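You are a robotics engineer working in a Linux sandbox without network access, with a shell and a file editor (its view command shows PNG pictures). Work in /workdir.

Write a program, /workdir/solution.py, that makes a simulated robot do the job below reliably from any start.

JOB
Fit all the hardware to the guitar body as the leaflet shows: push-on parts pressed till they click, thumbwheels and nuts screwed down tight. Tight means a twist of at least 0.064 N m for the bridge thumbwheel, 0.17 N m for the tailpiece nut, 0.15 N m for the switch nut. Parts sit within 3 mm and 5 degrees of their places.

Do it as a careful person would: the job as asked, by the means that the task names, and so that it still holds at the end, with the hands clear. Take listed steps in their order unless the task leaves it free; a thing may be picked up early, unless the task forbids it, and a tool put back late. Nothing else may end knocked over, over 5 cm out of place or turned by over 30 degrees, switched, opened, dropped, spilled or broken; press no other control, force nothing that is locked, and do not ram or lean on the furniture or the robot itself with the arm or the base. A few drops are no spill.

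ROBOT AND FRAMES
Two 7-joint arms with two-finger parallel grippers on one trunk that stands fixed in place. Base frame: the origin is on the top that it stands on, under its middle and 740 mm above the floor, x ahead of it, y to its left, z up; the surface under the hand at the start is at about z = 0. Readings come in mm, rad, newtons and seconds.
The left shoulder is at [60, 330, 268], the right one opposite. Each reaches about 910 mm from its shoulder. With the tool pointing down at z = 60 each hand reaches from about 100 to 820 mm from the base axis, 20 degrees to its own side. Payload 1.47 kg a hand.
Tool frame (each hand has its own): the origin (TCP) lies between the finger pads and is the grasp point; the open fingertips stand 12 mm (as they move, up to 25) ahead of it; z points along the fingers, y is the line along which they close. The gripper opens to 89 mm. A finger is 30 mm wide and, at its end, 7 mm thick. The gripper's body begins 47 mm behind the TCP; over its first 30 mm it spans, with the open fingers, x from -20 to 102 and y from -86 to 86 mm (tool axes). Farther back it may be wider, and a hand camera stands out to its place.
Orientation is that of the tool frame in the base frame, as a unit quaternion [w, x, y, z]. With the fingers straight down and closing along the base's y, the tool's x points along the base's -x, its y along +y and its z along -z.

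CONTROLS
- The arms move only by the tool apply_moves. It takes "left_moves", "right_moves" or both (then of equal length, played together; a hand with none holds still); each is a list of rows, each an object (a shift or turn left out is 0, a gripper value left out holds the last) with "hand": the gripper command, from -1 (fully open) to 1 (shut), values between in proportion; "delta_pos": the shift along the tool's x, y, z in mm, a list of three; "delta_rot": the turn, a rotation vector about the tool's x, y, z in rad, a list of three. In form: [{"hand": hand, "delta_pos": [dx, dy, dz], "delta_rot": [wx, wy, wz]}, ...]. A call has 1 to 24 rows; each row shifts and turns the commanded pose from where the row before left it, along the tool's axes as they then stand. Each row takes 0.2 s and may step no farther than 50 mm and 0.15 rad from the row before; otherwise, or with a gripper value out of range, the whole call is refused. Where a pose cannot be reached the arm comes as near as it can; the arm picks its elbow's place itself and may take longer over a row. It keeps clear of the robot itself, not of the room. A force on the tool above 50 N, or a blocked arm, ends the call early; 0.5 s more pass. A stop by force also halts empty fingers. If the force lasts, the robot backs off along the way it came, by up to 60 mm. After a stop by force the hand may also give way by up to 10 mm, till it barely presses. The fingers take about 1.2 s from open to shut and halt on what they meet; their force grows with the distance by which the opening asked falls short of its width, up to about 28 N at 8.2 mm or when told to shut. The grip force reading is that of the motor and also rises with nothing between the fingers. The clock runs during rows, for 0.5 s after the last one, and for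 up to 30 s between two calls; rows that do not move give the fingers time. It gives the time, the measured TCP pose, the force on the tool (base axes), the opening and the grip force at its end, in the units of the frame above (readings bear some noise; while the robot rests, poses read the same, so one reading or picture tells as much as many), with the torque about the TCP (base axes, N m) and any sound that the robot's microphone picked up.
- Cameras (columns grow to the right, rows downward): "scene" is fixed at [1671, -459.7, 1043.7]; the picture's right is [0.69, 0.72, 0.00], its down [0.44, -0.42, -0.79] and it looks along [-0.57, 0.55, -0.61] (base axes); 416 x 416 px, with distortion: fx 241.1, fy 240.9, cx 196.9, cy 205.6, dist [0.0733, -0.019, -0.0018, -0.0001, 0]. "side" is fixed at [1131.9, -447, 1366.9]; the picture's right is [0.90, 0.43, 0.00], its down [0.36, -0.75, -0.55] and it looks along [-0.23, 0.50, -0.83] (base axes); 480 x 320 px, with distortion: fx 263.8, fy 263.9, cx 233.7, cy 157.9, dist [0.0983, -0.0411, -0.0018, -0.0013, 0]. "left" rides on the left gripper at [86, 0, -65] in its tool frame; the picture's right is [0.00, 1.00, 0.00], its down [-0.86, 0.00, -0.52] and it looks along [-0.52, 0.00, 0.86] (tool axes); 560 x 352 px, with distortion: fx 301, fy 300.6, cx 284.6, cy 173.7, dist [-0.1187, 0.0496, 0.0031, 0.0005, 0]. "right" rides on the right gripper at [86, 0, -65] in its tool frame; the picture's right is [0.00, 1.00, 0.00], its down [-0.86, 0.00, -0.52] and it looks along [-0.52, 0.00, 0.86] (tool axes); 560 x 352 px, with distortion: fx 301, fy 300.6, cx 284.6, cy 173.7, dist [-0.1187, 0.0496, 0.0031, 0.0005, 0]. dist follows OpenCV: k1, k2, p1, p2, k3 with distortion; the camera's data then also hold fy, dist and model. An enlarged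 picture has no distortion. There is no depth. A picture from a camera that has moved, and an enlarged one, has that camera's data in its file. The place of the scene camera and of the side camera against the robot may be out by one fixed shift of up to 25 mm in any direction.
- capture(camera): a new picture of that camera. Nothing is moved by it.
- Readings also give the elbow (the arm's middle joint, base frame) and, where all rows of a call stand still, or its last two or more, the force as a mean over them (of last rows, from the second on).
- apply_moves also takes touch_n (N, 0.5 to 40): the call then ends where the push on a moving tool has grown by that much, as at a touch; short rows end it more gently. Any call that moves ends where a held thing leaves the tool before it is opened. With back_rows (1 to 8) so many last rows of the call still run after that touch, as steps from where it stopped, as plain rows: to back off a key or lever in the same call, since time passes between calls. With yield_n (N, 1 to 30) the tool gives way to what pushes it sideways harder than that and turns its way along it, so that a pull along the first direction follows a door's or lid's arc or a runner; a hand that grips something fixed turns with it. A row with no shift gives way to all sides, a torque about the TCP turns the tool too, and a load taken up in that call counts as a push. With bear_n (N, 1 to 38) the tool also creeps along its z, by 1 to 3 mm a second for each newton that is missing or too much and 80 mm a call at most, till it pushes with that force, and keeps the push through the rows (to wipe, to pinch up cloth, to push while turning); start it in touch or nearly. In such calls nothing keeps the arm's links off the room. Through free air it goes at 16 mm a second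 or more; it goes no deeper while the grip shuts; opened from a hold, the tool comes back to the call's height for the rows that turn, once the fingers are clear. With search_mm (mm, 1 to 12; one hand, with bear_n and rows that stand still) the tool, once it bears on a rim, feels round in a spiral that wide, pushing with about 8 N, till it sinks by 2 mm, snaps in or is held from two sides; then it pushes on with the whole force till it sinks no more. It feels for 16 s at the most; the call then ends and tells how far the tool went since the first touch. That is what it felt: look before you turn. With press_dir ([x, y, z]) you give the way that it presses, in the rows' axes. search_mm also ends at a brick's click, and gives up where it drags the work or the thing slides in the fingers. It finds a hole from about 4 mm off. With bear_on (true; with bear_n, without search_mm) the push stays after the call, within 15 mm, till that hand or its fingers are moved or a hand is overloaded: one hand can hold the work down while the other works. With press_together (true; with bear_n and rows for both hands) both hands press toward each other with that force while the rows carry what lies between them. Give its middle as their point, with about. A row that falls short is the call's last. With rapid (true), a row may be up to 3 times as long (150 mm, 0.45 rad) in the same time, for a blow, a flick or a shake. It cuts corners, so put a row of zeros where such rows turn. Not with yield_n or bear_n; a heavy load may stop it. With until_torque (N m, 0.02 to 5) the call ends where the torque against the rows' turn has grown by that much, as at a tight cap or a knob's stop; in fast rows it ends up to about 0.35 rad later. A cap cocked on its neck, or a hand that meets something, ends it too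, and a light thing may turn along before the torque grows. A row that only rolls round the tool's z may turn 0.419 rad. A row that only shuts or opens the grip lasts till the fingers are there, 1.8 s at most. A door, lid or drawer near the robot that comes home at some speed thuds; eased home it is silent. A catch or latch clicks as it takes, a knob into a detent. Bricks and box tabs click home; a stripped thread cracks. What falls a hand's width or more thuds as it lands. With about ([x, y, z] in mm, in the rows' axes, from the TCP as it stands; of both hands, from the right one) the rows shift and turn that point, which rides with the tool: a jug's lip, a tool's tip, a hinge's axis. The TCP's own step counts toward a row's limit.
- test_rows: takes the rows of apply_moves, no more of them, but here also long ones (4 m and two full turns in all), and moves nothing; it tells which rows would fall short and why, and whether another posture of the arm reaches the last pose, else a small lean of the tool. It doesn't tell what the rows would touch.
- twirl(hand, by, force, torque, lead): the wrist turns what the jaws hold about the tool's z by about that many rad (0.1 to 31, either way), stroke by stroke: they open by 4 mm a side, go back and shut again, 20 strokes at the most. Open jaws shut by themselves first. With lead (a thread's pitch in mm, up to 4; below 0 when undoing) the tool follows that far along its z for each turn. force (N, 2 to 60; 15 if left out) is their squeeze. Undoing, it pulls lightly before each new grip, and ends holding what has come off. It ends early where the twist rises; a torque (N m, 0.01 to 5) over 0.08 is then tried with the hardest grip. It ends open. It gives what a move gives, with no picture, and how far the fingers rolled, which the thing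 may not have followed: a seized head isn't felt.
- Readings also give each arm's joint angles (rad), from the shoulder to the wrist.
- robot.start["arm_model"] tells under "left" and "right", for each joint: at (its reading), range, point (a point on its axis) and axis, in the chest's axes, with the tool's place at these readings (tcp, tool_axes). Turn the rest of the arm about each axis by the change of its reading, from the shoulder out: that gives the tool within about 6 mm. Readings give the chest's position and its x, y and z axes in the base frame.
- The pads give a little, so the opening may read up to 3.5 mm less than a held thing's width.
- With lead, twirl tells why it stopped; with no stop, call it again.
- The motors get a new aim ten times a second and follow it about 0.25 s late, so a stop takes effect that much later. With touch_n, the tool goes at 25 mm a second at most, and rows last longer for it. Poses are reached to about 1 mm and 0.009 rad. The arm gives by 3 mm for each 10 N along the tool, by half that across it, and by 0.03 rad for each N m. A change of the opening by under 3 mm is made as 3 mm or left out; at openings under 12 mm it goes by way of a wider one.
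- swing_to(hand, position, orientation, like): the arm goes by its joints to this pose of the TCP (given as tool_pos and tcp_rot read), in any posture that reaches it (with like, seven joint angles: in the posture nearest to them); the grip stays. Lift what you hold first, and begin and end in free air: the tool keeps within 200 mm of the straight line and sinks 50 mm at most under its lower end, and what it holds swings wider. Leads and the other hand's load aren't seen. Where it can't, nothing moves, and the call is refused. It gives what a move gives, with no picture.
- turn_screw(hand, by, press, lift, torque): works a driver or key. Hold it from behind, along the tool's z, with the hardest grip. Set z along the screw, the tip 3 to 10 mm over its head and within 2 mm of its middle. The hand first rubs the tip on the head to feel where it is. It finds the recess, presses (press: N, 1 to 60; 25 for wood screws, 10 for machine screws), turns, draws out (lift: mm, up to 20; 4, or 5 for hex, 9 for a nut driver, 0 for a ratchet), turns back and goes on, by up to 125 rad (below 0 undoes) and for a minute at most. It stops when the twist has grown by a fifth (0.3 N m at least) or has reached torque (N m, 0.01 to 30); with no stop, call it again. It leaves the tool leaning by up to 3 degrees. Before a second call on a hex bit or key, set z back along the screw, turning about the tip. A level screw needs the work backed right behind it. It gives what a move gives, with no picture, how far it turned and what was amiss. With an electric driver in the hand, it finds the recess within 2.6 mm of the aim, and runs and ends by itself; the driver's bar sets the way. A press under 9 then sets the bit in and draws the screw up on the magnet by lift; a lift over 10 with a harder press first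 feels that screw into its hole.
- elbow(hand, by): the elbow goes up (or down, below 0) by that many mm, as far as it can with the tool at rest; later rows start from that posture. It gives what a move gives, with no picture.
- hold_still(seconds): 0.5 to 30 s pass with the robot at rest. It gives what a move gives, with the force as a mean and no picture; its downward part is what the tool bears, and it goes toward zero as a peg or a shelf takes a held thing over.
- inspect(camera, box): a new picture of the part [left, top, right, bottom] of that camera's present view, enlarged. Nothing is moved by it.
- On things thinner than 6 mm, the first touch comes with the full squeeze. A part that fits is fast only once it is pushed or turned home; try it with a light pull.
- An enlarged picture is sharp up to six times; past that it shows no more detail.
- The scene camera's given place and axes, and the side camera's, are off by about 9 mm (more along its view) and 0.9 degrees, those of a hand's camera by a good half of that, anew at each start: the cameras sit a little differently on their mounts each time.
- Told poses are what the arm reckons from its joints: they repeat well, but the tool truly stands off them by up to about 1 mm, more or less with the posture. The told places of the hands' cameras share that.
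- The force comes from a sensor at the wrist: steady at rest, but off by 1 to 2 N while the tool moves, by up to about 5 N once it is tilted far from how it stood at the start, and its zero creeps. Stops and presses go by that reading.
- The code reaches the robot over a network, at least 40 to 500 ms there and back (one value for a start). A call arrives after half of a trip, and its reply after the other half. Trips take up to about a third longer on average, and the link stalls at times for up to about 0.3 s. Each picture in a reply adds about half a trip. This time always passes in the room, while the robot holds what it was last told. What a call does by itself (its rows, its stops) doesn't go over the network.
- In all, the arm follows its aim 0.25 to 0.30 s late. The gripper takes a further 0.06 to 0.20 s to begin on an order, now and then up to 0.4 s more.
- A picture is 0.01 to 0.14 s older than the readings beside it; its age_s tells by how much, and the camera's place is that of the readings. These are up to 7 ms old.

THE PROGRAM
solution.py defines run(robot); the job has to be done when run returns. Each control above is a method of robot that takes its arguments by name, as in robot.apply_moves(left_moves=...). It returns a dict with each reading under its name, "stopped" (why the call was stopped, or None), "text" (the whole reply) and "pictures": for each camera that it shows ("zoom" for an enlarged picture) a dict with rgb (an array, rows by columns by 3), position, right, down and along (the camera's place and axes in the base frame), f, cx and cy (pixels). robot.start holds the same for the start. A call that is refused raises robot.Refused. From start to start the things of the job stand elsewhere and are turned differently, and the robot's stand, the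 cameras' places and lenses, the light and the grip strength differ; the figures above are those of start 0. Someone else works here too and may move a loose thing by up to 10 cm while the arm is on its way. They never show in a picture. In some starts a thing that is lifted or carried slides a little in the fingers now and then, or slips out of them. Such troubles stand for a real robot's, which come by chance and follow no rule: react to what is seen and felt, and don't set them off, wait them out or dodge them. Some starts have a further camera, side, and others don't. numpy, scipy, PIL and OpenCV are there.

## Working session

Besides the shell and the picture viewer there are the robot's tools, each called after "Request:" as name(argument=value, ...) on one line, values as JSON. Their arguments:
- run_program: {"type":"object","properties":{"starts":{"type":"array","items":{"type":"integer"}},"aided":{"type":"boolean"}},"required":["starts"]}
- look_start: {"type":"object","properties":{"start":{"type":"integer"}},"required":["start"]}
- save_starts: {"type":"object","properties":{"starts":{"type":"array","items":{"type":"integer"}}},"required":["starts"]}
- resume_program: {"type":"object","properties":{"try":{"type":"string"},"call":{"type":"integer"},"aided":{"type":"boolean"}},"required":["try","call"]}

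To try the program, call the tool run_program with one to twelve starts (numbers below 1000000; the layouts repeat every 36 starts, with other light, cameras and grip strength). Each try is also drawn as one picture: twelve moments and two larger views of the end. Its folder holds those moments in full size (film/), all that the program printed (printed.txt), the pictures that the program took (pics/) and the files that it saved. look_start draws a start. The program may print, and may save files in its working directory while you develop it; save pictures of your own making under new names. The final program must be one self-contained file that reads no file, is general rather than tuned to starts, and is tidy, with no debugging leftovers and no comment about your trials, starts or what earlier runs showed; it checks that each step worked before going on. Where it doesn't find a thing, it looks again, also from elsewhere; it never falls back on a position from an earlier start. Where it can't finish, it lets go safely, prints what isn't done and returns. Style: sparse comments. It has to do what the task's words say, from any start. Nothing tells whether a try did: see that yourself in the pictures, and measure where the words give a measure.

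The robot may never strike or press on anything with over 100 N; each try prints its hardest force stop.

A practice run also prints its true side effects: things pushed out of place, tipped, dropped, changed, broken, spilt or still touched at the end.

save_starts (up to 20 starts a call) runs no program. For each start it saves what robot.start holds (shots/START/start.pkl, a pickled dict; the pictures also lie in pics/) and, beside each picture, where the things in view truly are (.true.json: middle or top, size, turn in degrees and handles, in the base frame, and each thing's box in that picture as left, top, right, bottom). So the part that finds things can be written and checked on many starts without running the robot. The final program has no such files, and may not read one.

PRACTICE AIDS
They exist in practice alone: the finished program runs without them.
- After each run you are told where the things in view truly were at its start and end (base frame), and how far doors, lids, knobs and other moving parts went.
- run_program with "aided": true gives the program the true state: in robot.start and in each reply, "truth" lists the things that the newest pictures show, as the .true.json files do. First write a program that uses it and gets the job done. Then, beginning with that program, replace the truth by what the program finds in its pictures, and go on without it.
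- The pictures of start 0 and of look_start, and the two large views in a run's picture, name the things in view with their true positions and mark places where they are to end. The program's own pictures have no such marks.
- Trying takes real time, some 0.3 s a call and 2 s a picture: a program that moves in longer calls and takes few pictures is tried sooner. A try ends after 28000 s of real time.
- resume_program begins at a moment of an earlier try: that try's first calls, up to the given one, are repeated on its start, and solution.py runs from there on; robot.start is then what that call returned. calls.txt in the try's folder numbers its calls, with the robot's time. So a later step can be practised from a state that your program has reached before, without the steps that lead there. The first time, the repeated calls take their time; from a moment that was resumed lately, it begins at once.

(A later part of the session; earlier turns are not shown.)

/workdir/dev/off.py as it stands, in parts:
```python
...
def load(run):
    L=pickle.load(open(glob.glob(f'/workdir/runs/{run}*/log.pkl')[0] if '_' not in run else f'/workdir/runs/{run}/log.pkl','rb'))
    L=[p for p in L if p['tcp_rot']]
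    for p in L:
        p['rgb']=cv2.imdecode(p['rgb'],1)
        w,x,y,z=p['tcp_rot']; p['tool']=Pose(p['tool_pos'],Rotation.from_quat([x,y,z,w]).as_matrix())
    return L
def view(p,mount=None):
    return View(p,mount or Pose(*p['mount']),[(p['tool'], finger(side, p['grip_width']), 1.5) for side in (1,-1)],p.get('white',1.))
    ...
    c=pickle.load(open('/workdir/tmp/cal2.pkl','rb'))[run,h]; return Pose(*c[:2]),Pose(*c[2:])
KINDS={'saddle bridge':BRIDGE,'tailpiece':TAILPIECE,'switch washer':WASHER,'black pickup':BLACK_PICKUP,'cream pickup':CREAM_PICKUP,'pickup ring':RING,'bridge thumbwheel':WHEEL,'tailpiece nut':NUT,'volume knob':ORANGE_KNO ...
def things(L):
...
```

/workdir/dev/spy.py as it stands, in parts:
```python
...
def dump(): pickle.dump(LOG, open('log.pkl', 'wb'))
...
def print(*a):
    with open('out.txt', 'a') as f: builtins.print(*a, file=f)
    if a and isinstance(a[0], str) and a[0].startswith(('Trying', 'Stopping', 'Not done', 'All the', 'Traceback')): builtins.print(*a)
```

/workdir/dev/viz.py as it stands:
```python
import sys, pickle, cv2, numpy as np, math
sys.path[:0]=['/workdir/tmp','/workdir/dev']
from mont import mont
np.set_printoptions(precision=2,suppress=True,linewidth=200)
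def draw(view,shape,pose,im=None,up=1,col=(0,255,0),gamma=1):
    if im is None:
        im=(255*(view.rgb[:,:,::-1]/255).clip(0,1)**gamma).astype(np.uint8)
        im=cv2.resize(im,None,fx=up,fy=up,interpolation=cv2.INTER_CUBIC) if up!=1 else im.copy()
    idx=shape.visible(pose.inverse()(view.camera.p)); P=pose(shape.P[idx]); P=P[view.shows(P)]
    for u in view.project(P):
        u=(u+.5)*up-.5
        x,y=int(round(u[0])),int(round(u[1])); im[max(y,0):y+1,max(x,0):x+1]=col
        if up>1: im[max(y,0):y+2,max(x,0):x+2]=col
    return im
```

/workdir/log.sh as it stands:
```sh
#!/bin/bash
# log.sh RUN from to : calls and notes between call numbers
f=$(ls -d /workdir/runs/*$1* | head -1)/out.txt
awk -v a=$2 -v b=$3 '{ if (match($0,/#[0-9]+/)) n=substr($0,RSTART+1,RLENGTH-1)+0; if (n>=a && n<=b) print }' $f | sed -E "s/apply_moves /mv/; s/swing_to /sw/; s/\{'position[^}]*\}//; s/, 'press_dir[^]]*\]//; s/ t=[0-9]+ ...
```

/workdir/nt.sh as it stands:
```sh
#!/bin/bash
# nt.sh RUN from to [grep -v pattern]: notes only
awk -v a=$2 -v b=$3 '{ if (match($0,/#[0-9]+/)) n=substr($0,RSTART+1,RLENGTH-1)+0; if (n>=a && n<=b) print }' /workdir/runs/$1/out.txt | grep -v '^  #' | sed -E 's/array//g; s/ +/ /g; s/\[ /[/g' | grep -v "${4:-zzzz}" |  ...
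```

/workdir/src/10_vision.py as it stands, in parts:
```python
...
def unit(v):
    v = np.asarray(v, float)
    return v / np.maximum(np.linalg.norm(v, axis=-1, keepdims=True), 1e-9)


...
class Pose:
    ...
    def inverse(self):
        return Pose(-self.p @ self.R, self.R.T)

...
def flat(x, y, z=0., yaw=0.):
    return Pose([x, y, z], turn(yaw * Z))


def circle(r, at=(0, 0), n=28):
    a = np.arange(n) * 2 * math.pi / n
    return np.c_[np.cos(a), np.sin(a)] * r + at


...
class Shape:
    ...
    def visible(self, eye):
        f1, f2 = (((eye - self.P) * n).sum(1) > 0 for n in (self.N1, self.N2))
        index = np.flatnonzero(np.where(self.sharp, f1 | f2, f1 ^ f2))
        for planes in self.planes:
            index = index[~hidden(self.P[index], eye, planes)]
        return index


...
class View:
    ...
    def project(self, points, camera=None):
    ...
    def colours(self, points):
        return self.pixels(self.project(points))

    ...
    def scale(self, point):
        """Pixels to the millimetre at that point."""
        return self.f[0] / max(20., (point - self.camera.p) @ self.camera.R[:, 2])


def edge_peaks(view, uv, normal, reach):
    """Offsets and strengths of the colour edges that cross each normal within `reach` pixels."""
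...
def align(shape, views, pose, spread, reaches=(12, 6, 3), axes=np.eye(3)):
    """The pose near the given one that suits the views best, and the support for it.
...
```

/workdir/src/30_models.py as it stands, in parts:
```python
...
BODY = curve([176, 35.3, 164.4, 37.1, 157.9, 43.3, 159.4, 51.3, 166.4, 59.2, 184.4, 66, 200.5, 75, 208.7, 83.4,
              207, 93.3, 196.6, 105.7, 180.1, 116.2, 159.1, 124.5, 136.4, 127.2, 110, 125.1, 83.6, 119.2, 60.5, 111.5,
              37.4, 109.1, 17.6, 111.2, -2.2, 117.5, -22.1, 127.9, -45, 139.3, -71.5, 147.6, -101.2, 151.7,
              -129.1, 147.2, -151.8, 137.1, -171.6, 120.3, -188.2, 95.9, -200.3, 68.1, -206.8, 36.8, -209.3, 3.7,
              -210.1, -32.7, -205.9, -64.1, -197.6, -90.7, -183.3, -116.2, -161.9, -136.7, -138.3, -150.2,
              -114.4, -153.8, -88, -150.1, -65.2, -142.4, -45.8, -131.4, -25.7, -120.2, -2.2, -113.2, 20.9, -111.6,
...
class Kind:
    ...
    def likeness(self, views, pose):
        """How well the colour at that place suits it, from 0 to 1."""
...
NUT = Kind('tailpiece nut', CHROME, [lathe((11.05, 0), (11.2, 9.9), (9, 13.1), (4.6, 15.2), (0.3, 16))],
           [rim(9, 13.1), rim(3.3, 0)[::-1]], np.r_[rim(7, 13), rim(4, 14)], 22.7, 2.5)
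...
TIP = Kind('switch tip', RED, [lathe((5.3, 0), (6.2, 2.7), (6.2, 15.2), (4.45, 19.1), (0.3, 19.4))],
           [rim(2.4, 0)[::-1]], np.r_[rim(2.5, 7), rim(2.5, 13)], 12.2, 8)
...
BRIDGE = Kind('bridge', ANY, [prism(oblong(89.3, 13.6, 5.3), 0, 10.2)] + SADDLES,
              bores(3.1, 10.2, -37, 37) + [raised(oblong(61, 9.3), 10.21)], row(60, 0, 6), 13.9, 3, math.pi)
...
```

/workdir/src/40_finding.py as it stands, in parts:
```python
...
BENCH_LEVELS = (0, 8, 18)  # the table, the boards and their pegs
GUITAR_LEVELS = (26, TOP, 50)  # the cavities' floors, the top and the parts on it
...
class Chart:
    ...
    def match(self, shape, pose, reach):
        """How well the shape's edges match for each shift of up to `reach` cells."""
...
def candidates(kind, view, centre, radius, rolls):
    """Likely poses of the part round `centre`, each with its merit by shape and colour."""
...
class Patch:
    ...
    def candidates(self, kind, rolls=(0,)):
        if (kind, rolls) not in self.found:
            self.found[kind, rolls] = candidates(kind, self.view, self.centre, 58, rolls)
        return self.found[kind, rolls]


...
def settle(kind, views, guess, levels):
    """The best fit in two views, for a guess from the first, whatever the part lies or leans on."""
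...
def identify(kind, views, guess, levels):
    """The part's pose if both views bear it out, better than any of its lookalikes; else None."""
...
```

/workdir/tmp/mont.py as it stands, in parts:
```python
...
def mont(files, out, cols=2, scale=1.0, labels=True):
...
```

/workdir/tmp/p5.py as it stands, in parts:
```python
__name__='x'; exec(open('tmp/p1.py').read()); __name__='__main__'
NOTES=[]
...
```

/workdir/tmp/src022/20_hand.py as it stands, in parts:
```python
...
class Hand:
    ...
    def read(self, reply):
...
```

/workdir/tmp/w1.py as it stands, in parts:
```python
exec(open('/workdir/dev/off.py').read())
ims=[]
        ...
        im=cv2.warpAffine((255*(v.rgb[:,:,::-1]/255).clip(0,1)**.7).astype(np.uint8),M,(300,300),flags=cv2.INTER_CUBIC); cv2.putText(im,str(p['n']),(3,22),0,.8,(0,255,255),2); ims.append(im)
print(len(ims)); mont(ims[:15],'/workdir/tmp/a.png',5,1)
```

View /workdir/tmp/b.png

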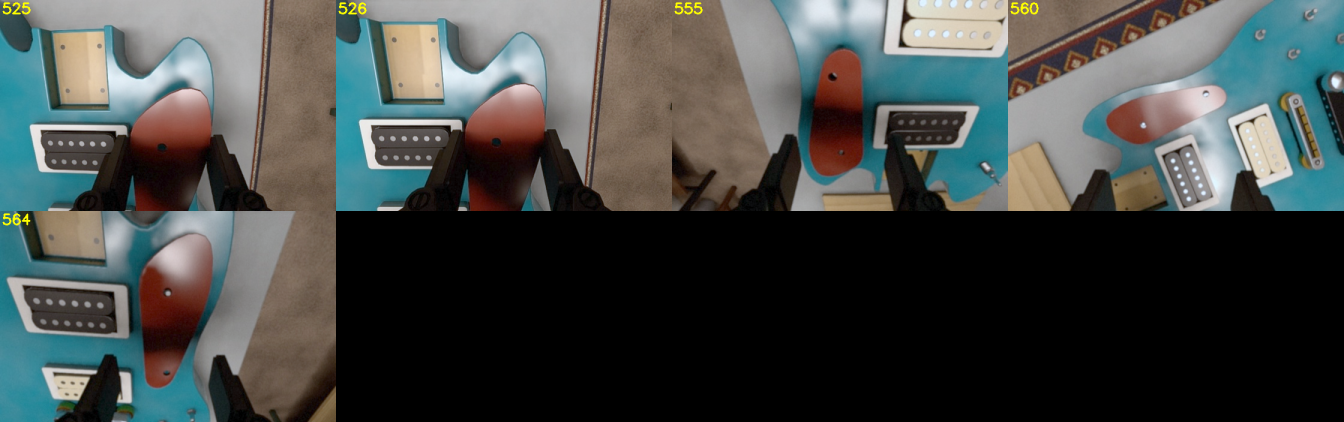

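```bash
cd /workdir && ./log.sh 022_start50 518 535 | grep -v 'grip own'; ./nt.sh 022_start50 556 596 'grip own'; for r in 40 45 27; do echo $r; ./nt.sh 022_start$r 0 2000 'grip own' | sed -n '/== pickguard/,/== switch w/p' | grep 'held\|probe\|eased\|pressed\|check'; done; ./log.sh 022_start0 195 208 | grep -v 'grip own'
```

```text
 #518 mvr p=[410.5,-319.8,114.3] F=[-0.1,-0.7,0.1] w=62.7 
 #519 mvr p=[415.7,-289.5,114.4] F=[-0.1,-1.3,-1.4] w=62.7 
 #520 mvr p=[415.3,-290.6,60.4] F=[0.3,-1.2,-1.2] w=62.7 
 #521 mvr T p=[416.5,-289.6,38.2] F=[0.0,-1.1,-1.3] w=62.7 
 #522 mvr p=[416.2,-289.6,38.4] F=[-0.6,-1.0,-1.1] w=53.1 g=27.2 
 #523 mvr p=[415.5,-289.5,109.4] F=[-0.3,-1.1,-1.6] w=53.1 g=27.0 
 #524 mvr p=[626.7,103.9,106.9] F=[0.1,-1.4,-1.5] w=53.1 g=27.0 
#526 held [-0.48 -0.05 1.41] -0.0 0.87 [-0.58 -0.11 1.13] -0.02 0.88
#526 guitar [538.87 25.85 0.19] 87.78 support 0.86
 #527 mvr p=[625.5,103.3,88.1] F=[-0.1,-1.2,-1.6] w=53.1 g=27.1 
 #528 mvr p=[630.3,102.6,83.0] F=[0.0,-0.9,-1.4] w=53.1 g=26.8 
 #529 mvr T p=[630.2,102.6,77.8] F=[-0.3,-1.1,-0.4] w=53.1 g=26.3 STOP:row 7 touch 
#529 probe [ 3.99 -0.2 ] off [-0.39 4.17] proud 3.5
 #530 mvr p=[625.9,103.4,82.1] F=[0.1,-1.1,-1.9] w=53.1 g=26.4 
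 #531 mvr T p=[625.8,103.2,73.2] F=[-0.1,-1.1,-0.6] w=53.1 g=26.8 STOP:row 8 touch 
#531 probe [0. 0.] off [-0.01 -0.25] proud -1.4
 #532 mvr p=[625.8,103.2,73.0] F=[-0.1,-1.0,-1.5] w=60.0 
 #533 mvr p=[625.7,103.3,113.2] F=[-0.4,-1.3,-1.5] w=60.0 
 #534 mvr p=[626.0,103.7,166.4] F=[-0.3,-0.7,-1.2] w=60.0 
 #535 swr p=[379.6,-431.0,260.2] F=[-0.4,-0.8,-0.1] w=60.0 
#560 above [(0.88, ([620., 73., 54.])), (0.36, ([637., 101., 50.])), (0.35, ([631., 97., 43.]))]
#564 identify pickguard 0.78 [] [619.88 73.31 56.99] tilt 0.14
#573 held [-1.1 -0.75 1.55] -0.0 0.84 [-1.36 -0.8 1.31] -0.02 0.85
#573 guitar [535.55 23.3 0.12] 87.67 support 0.84
#576 probe [3.99 -0.23] off [0.57 4.56] proud 5.1
#578 probe [0. 0.] off [0.5 -0.34] proud 0.6
#588 pressed 23 heard True proud 0.6
#593 guitar [538.43 23.98 0.53] 88.08 support 0.81
#593 check proud [0.15 0.1 -0.62] support 0.85 colour 1.0
#593 == switch washer [128. 90. 42.2]
#593 lead switch washer [517.45 304.83 26.23] 0.95
#596 above [(np.float64(0.97), ([519., 304., 22.]))]
40
#425 held [-0.78 -1.5 0.38] 0.0 0.84 [-0.93 -1.48 0.32] -0.01 0.84
#428 probe [3.99 0.25] off [-0.13 4.94] proud 3.5
#430 probe [0. 0.] off [0.02 -0.86] proud 3.3
#434 eased -2.6
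#450 pressed 23 heard True proud 0.3
#455 check proud [-0.07 0.03 -0.37] support 0.88 colour 1.0
45
#551 held [-0.02 -0.67 -0.06] 0.0 0.78 [0.1 -0.51 0.31] 0.02 0.79
#554 probe [3.97 -0.45] off [0.4 4.15] proud 4.7
#556 probe [0. 0.] off [0.32 -0.17] proud -0.9
#569 pressed 33 heard True proud 1.8
#575 check proud [-0.22 0.02 0.24] support 0.84 colour 1.0
27
#529 held [-1.67 0.13 1.32] 0.0 0.8 [-2.4 0.11 1.35] -0.02 0.85
#532 probe [3.99 0.21] off [0.25 3.86] proud 2.6
#534 probe [0. 0.] off [0.18 -0.25] proud -2.2
#544 pressed 23 heard True proud 0.6
#549 check proud [-0.12 0.12 -0.21] support 0.85 colour 1.0
 #195 mvl p=[506.7,-114.5,86.4] F=[1.8,-0.3,5.2] w=22.4 g=28.2 
#195 eased 16.5
 #196 mvl p=[507.0,-114.4,86.3] F=[1.2,-0.8,2.4] w=22.4 g=27.8 
 #197 mvl p=[506.7,-112.6,85.5] F=[0.2,1.0,0.4] w=22.4 g=27.8 
 #198 mvl p=[507.4,-115.4,90.1] F=[0.3,-0.3,-0.5] w=22.4 g=27.7 
 #199 mvl T p=[508.5,-116.7,84.0] F=[1.9,-1.7,0.1] w=22.4 g=28.2 STOP:row 8 touch 
#199 probe [ 1.76 -1.48] off [4.32 0.47] proud 14.0
 #200 mvl p=[508.3,-116.6,84.2] F=[2.7,-2.1,3.2] w=22.4 g=27.7 
 #201 mvl p=[508.7,-116.9,83.7] F=[1.4,-1.0,4.5] w=22.4 g=27.3 
#201 eased 13.7
 #202 mvl p=[508.8,-117.0,83.6] F=[0.8,-0.7,0.5] w=22.4 g=28.7 
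 #203 mvl p=[509.1,-116.9,112.6] F=[-0.3,0.0,-0.3] w=22.4 g=27.7 
 #204 mvl p=[505.7,-113.2,111.2] F=[0.0,-0.3,0.0] w=22.4 g=28.3 
#206 held [ 0.03 -0.68 -0.3 ] -0.0 0.31 [-8.32 -0.73 -1. ] -0.78 0.82
Trying again: the thumbwheel has turned in the fingers.
 #207 mvl p=[505.4,-112.7,118.4] F=[0.4,-0.2,-0.2] w=22.4 g=27.7 
 #208 mvl p=[461.4,-51.3,119.0] F=[0.3,0.0,-0.1] w=22.4 g=28.0 
```

```bash
cd /workdir && ./nt.sh 022_start0 52 240 'grip own\|above\|lead'; for r in 0 27 40 45 50 58; do echo -n "$r: "; ./nt.sh 022_start$r 0 2000 | awk '/==/{printf "%s%s ", n?n:"", ""; n=0; printf "|%s:", substr($3,1,4)} / probe /{n++} END{print n}'; done
```

```text
#52 == thumbwheel [-76. 37. 42.6]
#58 identify thumbwheel 0.71 [0.19 0.15 0.33 0.33 0.16] [534.73 376.33 11.75] tilt 0.0
#67 held [-0.86 0.77 -2.71] 0.0 0.81 [-2.55 0.76 -1.09] 0.01 0.92
#67 guitar [537.75 -35.46 0.31] 92.39 support 0.74
#70 probe [0. 0.] off [0.93 0.32] proud 10.4
#76 eased 2.9
#77 eased 2.9
#81 probe [1.2 0. ] off [0.33 -0.63] proud 3.3
#83 eased 3.3
#88 probe [-1.2 0. ] off [-0.21 0.41] proud 19.7
#90 eased 19.4
#93 probe [0.6 1.04] off [-1.17 -0.34] proud 20.2
#95 eased 20.3
#98 probe [-0.6 -1.04] off [-0.04 -0.29] proud 9.3
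#103 eased 3.3
#105 eased 3.2
#108 probe [-0.6 1.04] off [-2.67 -0.05] proud 3.3
#110 eased 3.4
#113 probe [0.6 -1.04] off [-0.48 -0.02] proud 3.4
#114 eased 3.3
#118 probe [2.3 0. ] off [0.81 -2.02] proud 4.0
#121 eased 4.0
#124 probe [1.76 1.48] off [-0.95 -2.31] proud 19.1
#131 eased 7.6
#135 eased 4.0
#137 eased 3.9
#140 probe [0.4 2.27] off [-0.75 -2.23] proud 21.1
#146 eased 4.2
#148 eased 4.2
#152 probe [-1.15 1.99] off [-3.1 -1.68] proud 21.8
#159 eased 11.7
#165 eased 4.6
#166 eased 4.6
#169 probe [-2.16 0.79] off [-0.59 0.89] proud 22.3
#170 eased 22.3
#173 probe [-2.16 -0.79] off [-1.23 0.93] proud 22.3
#175 eased 22.3
#178 probe [-1.15 -1.99] off [0.91 2.09] proud 19.8
#187 eased 4.6
#189 eased 4.5
#192 probe [0.4 -2.27] off [1.22 0.18] proud 16.7
#195 eased 16.5
#199 probe [1.76 -1.48] off [4.32 0.47] proud 14.0
#201 eased 13.7
#206 held [0.03 -0.68 -0.3 ] -0.0 0.31 [-8.32 -0.73 -1. ] -0.78 0.82
Trying again: the thumbwheel has turned in the fingers.
#209 guitar [533.76 -28.02 -0.16] 90.62 support 0.84
#213 set down 43.908699794193865
#224 identify thumbwheel 0.88 [0.39 0.15 0.35 0.5 0.15] [450.25 -35.78 45.75] tilt 0.0
#233 held [0.08 -0.4 0.78] 0.0 0.83 [0.5 -0.41 0.42] 0.01 0.83
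#233 guitar [533.27 -26.79 -0.51] 90.64 support 0.77
#236 probe [0. 0.] off [-0.19 -0.07] proud 0.5
0:  |thum:17 |thum:1 |tail:1 |tail:2 |tail:2 |brid:0
27:  |thum:1 |thum:1 |tail:1 |tail:2 |tail:2 |brid:1 |crea:1 |blac:1 |pick:1 |pick:1 |pick:2 |swit:0
40:  |thum:1 |thum:1 |tail:1 |tail:2 |tail:2 |brid:1 |crea:1 |blac:1 |pick:1 |pick:1 |pick:2 |swit:1 |swit:1 |swit:2 |blac:1 |blac:1 |oran:1 |oran:1
45:  |thum:1 |thum:1 |tail:1 |tail:2 |tail:2 |brid:1 |crea:1 |blac:1 |pick:1 |pick:1 |pick:2 |swit:1 |swit:1 |swit:0
50:  |thum:1 |thum:1 |tail:1 |tail:2 |tail:3 |brid:1 |crea:1 |blac:1 |pick:1 |pick:1 |pick:4 |swit:1 |swit:1 |swit:2 |blac:1 |blac:1 |oran:1 |oran:1
58:  |thum:1 |thum:1 |tail:1 |tail:2 |tail:2 |brid:0
```

```bash
cd /workdir && cat > tmp/n1.py <<'E'
exec(open('/workdir/dev/off.py').read())
import re
NAMES={k.name:k for k in KINDS.values()}
D=[]
for run in '022_start0 022_start27 022_start40 022_start45 022_start50 022_start58 021_start0 021_start27 021_start4 021_start14'.split():
    P={p['n']:p for p in load(run)}; g=flat(520,0,0,1.57)
    for line in open(f'/workdir/runs/{run}/out.txt'):
        m=re.match(r'#(\d+) guitar \[(.*?)\] (\S+)',line)
        if m: g=flat(*np.array(m[2].split(),float),math.radians(float(m[3])))
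        m=re.match(r'#(\d+) above',line)
        if m: ab=int(m[1])
        m=re.match(r'#(\d+) identify (.*?) ([\d.]+) \[(.*?)\] \[(.*?)\] tilt ([\d.]+)',line)
        if m:
            n=int(m[1]); c=np.array(m[5].split(),float)
            true=float(m[3])>max([.56]+[float(x) for x in m[4].split()])
            if m[2]=='bridge' and run in ('022_start0','022_start58'): true=n==431
            on=cv2.pointPolygonTest(BODY.astype(np.float32), g.inverse()(c)[:2].tolist(), True)>0
            pk=lambda p:{**{k:v for k,v in p.items() if k not in ('tool','truth')},'rgb':cv2.imencode('.jpg',p['rgb'],[1,97])[1]}
            D.append(dict(run=run,n=n,kind=m[2],c=c,true=true,on=on,old=float(m[3]),tilt=float(m[6]),a=pk(P[ab]),b=pk(P[n])))
pickle.dump(D,open('tmp/ids.pkl','wb')); print(len(D))
E
python3 tmp/n1.py; cat > tmp/n2.py <<'E'
exec(open('/workdir/dev/off.py').read())
def unpack(p):
    p=dict(p); p['rgb']=cv2.imdecode(p['rgb'],1); w,x,y,z=p['tcp_rot']; p['tool']=Pose(p['tool_pos'],Rotation.from_quat([x,y,z,w]).as_matrix()); return p
IDS=pickle.load(open('tmp/ids.pkl','rb'))
if __name__=='__main__':
  ims=[]; S={}
  for d in IDS:
    if d['kind']!='tailpiece nut' or not d['true'] or d['tilt']>.1 or d['on']: continue
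    pose=Pose(d['c']-NUT.middle)
    for j,p in enumerate((d['a'],d['b'])):
        v=view(unpack(p)); sh=NUT.shape
        q,s=align(sh,[v],pose,[1,1,0,0,0,0],(6,3))
        i=sh.visible(q.inverse()(v.camera.p)); uv=v.project(q(sh.P[i])); nr=unit(v.project(q(sh.P[i]+.1*sh.T[i]))-uv)[:,::-1]*[1,-1]
        off,st=edge_peaks(v,uv,nr,3); b=(st*np.exp(-.5*(off/1.5)**2)).max(1)
        for P,T,w,bb in zip(sh.P[i],sh.T[i],sh.weight[i],b):
            key=(j,'vert') if abs(T[2])>.3 else (j,round(float(np.hypot(*P[:2]))),round(P[2]))
            S.setdefault(key,[]).append((w,bb))
        c=v.project(q(NUT.middle)); r=v.scale(q.p)*17
        M=np.array([[100/r,0,100-c[0]*100/r],[0,100/r,100-c[1]*100/r]])
        im=cv2.warpAffine((255*(v.rgb[:,:,::-1]/255).clip(0,1)**.7).astype(np.uint8),M,(200,200),flags=cv2.INTER_CUBIC)
        for u,bb in zip(uv,b):
            u=M@np.r_[u,1]; cv2.circle(im,(round(u[0]),round(u[1])),1,(0,255,0) if bb>.5 else (0,0,255),-1) if len(ims)%4<2 else 0
        cv2.putText(im,f'{s:.2f}',(3,16),0,.6,(0,255,255),1); ims.append(im)
  for k,a in sorted(S.items(),key=str):
    a=np.array(a); print(k,round(a[:,0].sum()),round(np.average(a[:,1],weights=a[:,0]),2))
  mont(ims[:32],'tmp/a.png',8,1)
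E
python3 tmp/n2.py
```

```text
259
(0, 11, 10) 1596 0.59
(0, 9, 13) 3192 0.63
(1, 'vert') 380 0.44
(1, 11, 0) 476 0.32
(1, 11, 10) 1596 0.63
(1, 9, 13) 3192 0.81
```

View /workdir/tmp/a.png

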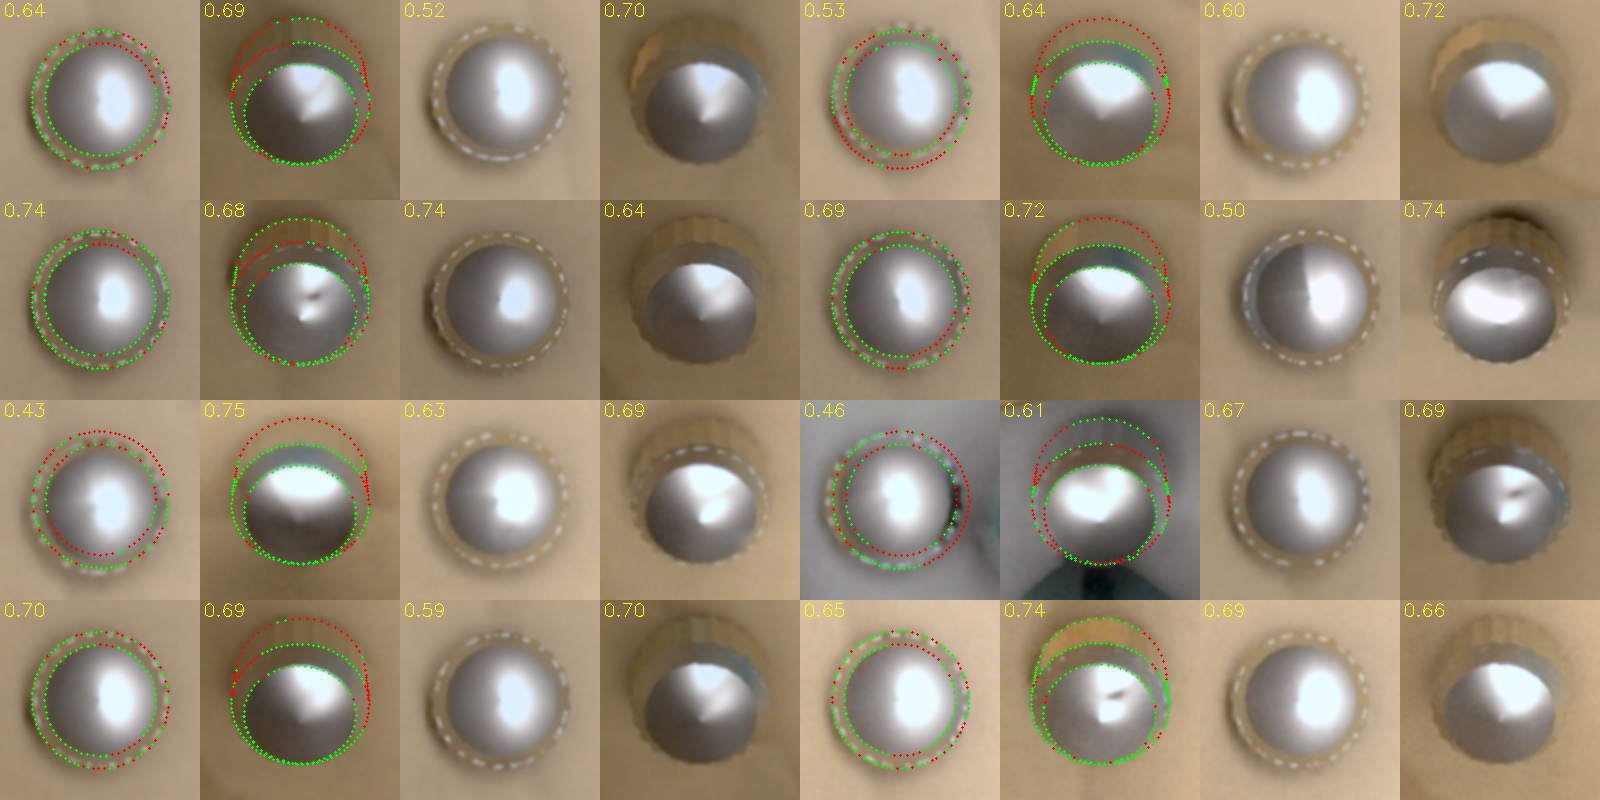

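```bash
cd /workdir && cat > tmp/n3.py <<'E'
__name__='x'; exec(open('tmp/n2.py').read())
NAMES={k.name:k for k in KINDS.values()}; NOTES=[]
def note(*a): NOTES.append(a)
ims=[]
for d in IDS:
    k=NAMES[d['kind']]
    if not d['true'] or k is NUT or d['old']>.72: continue
    V=[view(unpack(p)) for p in (d['a'],d['b'])]; c=d['c'].copy(); c[2]=42 if d['on'] else 8
    C=candidates(k,V[0],c,12,k.rolls if k in (TIP,BRIDGE) else (0,)); lv=GUITAR_LEVELS if d['on'] else BENCH_LEVELS
    identify(k,V,C[0][1],lv); a=NOTES[-1]
    if a[2]>.66 and a[2]-max(a[3],default=0)>.12: continue
    pose,s=settle(k,V,C[0][1],lv)
    def tint(v):
        r,g,b=v.colours(pose(k.skin)).T+4; return np.array([np.median(r + g + b) / 3 / v.grey, np.percentile(g / r, 25), np.median((g - b) / r)])
    print(d['run'],d['n'],k.name,a[2],a[3],'sup %.2f like %.2f'%(s,k.likeness(V,pose)),tint(V[0]),tint(V[1]))
    for v in V:
        cc=v.project(pose(k.middle)); r=v.scale(pose.p)*(k.radius+8)
        M=np.array([[100/r,0,100-cc[0]*100/r],[0,100/r,100-cc[1]*100/r]])
        im=cv2.warpAffine(draw(v,k.shape,pose,gamma=.7),M,(200,200),flags=cv2.INTER_CUBIC); cv2.putText(im,str(d['n']),(3,16),0,.6,(0,255,255),1); ims.append(im)
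mont(ims[:32],'tmp/a.png',8,1)
E
python3 tmp/n3.py
```

```text
022_start0 431 bridge 0.66 [] sup 0.66 like 1.00 [ 1.99  0.98 -0.18] [0.76 0.86 0.02]
022_start40 625 black knob 0.64 [0.33 0.23 0.37 0.35 0.4 ] sup 0.64 like 1.00 [0.14 0.75 0.03] [0.17 0.76 0.08]
022_start45 583 switch washer 0.63 [] sup 0.63 like 1.00 [1.6  0.92 0.1 ] [1.37 0.88 0.17]
022_start50 58 thumbwheel 0.66 [0.25 0.18 0.36 0.66 0.15] sup 0.66 like 1.00 [1.7  1.08 0.28] [0.32 0.61 0.5 ]
022_start50 600 switch washer 0.57 [] sup 0.57 like 1.00 [1.47 0.92 0.11] [1.19 0.89 0.17]
022_start50 690 switch tip 0.61 [] sup 0.61 like 1.00 [0.56 0.23 0.05] [0.3  0.15 0.03]
021_start4 58 thumbwheel 0.62 [0.21 0.18 0.29 0.29 0.16] sup 0.62 like 1.00 [1.36 1.03 0.41] [1.46 0.96 0.46]
021_start4 940 black knob 0.58 [0.31 0.26 0.43 0.32 0.46] sup 0.58 like 1.00 [0.2  0.78 0.07] [0.22 0.81 0.05]
021_start4 1065 orange knob 0.62 [0.27 0.21 0.24 0.34 0.18] sup 0.62 like 1.00 [0.75 0.54 0.49] [0.71 0.55 0.48]
021_start4 1109 orange knob 0.61 [0.28 0.22 0.21 0.34 0.18] sup 0.61 like 1.00 [0.72 0.55 0.48] [0.73 0.55 0.46]
```

View /workdir/tmp/a.png

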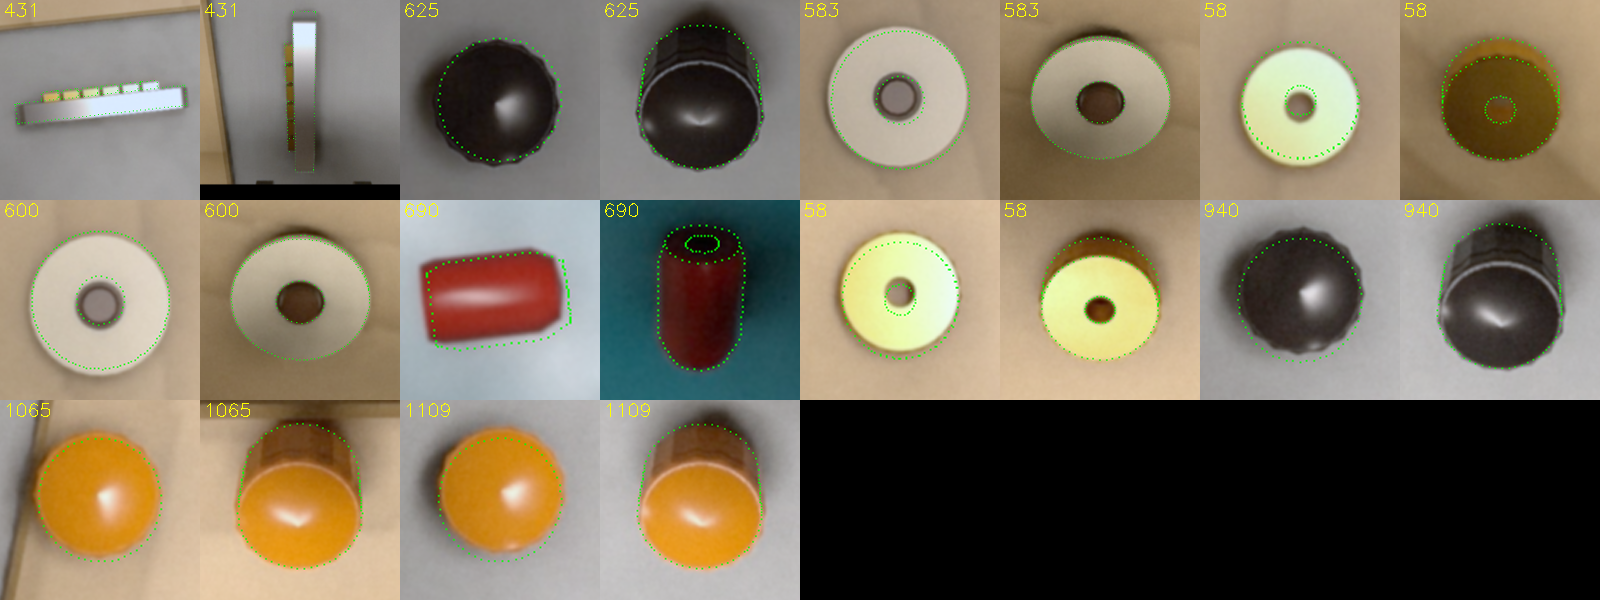

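```bash
cd /workdir && grep -h "touch" runs/022_start45/out.txt | head -3; grep -o 'Mz=[-0-9.]*' runs/022_start45/out.txt | sed -n '600,640p' | tr '\n' ' '; head -c 1500 runs/022_start45/calls.txt; ls shots | tr '\n' ' '; python3 - <<'E'
import json
d=json.load(open('/workdir/shots/27/pics/000_scene.true.json')) if __import__('os').path.exists('/workdir/shots/27/pics/000_scene.true.json') else None
print([o for o in (d['things'] if isinstance(d,dict) else d) if 'tip' in o['name'] or 'board' in o['name'] or 'peg' in o['name'] or 'holder' in o['name']])
E
```

```text
  #62 t=128 apply_moves l {'touch_n': 4} p=[521.1, 322.7, 35.1] F=[-0.3, -0.1, -0.4] Mz=0.0 w=32.3 g=0.1 e=532/0.0  
  #70 t=143 apply_moves l {'touch_n': 4} p=[492.7, -148.3, 73.3] F=[-0.1, 0.1, 0.1] Mz=0.0 w=22.9 g=27.5 e=439/0.3 STOP:row 13 touch 
  #77 t=152 apply_moves l {'touch_n': 4} p=[492.0, -147.6, 72.5] F=[-0.3, 0.1, -0.1] Mz=0.0 w=29.9 g=0.2 e=440/0.3  
Mz=0.0 Mz=0.01 Mz=0.0 Mz=0.01 Mz=0.01 Mz=0.01 1 0.2 s capture
2 0.9 s capture
3 5.1 s swing_to
4 9.1 s swing_to
5 9.4 s capture
6 13.8 s swing_to
7 14.3 s capture
8 17.1 s swing_to
9 17.5 s capture
10 20.2 s swing_to
11 20.7 s capture
12 24.9 s swing_to
13 25.3 s capture
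14 28.0 s swing_to
15 28.4 s capture
16 32.4 s swing_to
17 34.5 s apply_moves
18 34.9 s inspect
19 37.0 s apply_moves
20 37.6 s inspect
21 39.8 s apply_moves
22 40.2 s inspect
23 43.5 s swing_to
24 43.9 s inspect
25 44.5 s inspect
26 46.9 s swing_to
27 47.3 s inspect
28 47.9 s inspect
29 50.7 s swing_to
30 54.6 s swing_to
31 55.1 s capture
32 57.9 s swing_to
33 58.4 s capture
34 61.0 s swing_to
35 61.5 s capture
36 65.7 s swing_to
37 66.1 s capture
38 68.7 s swing_to
39 69.1 s capture
40 73.0 s swing_to
41 75.1 s apply_moves
42 75.6 s inspect
43 77.5 s apply_moves
44 78.0 s inspect
45 80.2 s apply_moves
46 80.6 s inspect
47 84.3 s swing_to
48 84.7 s inspect
49 85.2 s inspect
50 88.3 s swing_to
51 88.7 s inspect
52 89.3 s inspect
53 114.7 s swing_to
54 115.1 s inspect
55 117.7 s apply_moves
56 119.5 s swing_to
57 120.9 s apply_moves
58 121.3 s inspect
59 122.8 s apply_moves
60 124.0 s apply_moves
61 125.4 s apply_moves
62 127.9 s apply_moves
63 129.7 s apply_moves
64 131.3 s apply_moves
65 135.0 s apply_moves
66 135.4 s capture
67 136.1 s inspect
68 137.6 s apply_moves
69 139.0 s apply_moves
70 142.6 s apply_moves
71 144.3 s apply_moves
72 145.6 s apply_moves
73 147.0 s apply_moves
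74 148.6 s apply_moves
75 149.8 s apply_moves
76 151.0 s apply_moves
77 150 1 10 11 12 13 14 15 16 17 18 19 2 20 21 22 23 24 25 26 27 28 29 3 30 31 32 33 34 35 4 5 6 7 8 9 []
```

```bash
cd /workdir && python3 - <<'E'
import json,glob,numpy as np
for s in range(36):
    T={}
    for f in glob.glob(f'/workdir/shots/{s}/pics/*.true.json'):
        d=json.load(open(f))
        for o in (d['things'] if isinstance(d,dict) else d): T[o['name'],tuple(np.round(o['centre']))]=o
    T=list(T.values())
    if s==0: print([ {k:v for k,v in o.items() if k!='box'} for o in T if 'tip' in o['name']])
    near=[]
    for i,a in enumerate(T):
        for b in T[i+1:]:
            if 'guitar' in a['name']+b['name'] or 'leaflet' in a['name']+b['name']: continue
            d=np.linalg.norm(np.subtract(a['centre'][:2],b['centre'][:2])); r=[min(o['size'][:2])/2 for o in (a,b)]
            if d-sum(r)<12: near.append(f"{a['name'].split()[-1]}/{b['name'].split()[-1]} {d-sum(r):.0f}")
    tip=[o for o in T if 'tip' in o['name']]
    print(s,len(T),tip and np.round(tip[0]['centre']).tolist(),near)
E
```

```text
[]
0 16 [] []
1 16 [] []
2 16 [] []
3 16 [] []
4 16 [] []
5 16 [] []
6 16 [] []
7 16 [] []
8 16 [] []
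9 16 [] []
10 16 [] []
11 16 [] []
12 16 [] []
13 16 [] []
14 16 [] []
15 16 [] []
16 16 [] []
17 16 [] []
18 16 [] []
19 16 [] []
20 16 [] []
21 16 [] []
22 16 [] []
23 16 [] []
24 16 [] []
25 16 [] []
26 16 [] []
27 16 [] ['washer/thumbwheel -8']
28 16 [] ['washer/thumbwheel 4']
29 16 [] []
30 16 [] []
31 16 [] []
32 16 [] []
33 16 [] ['washer/thumbwheel 8']
34 16 [] ['washer/thumbwheel 5']
35 16 [] []
```

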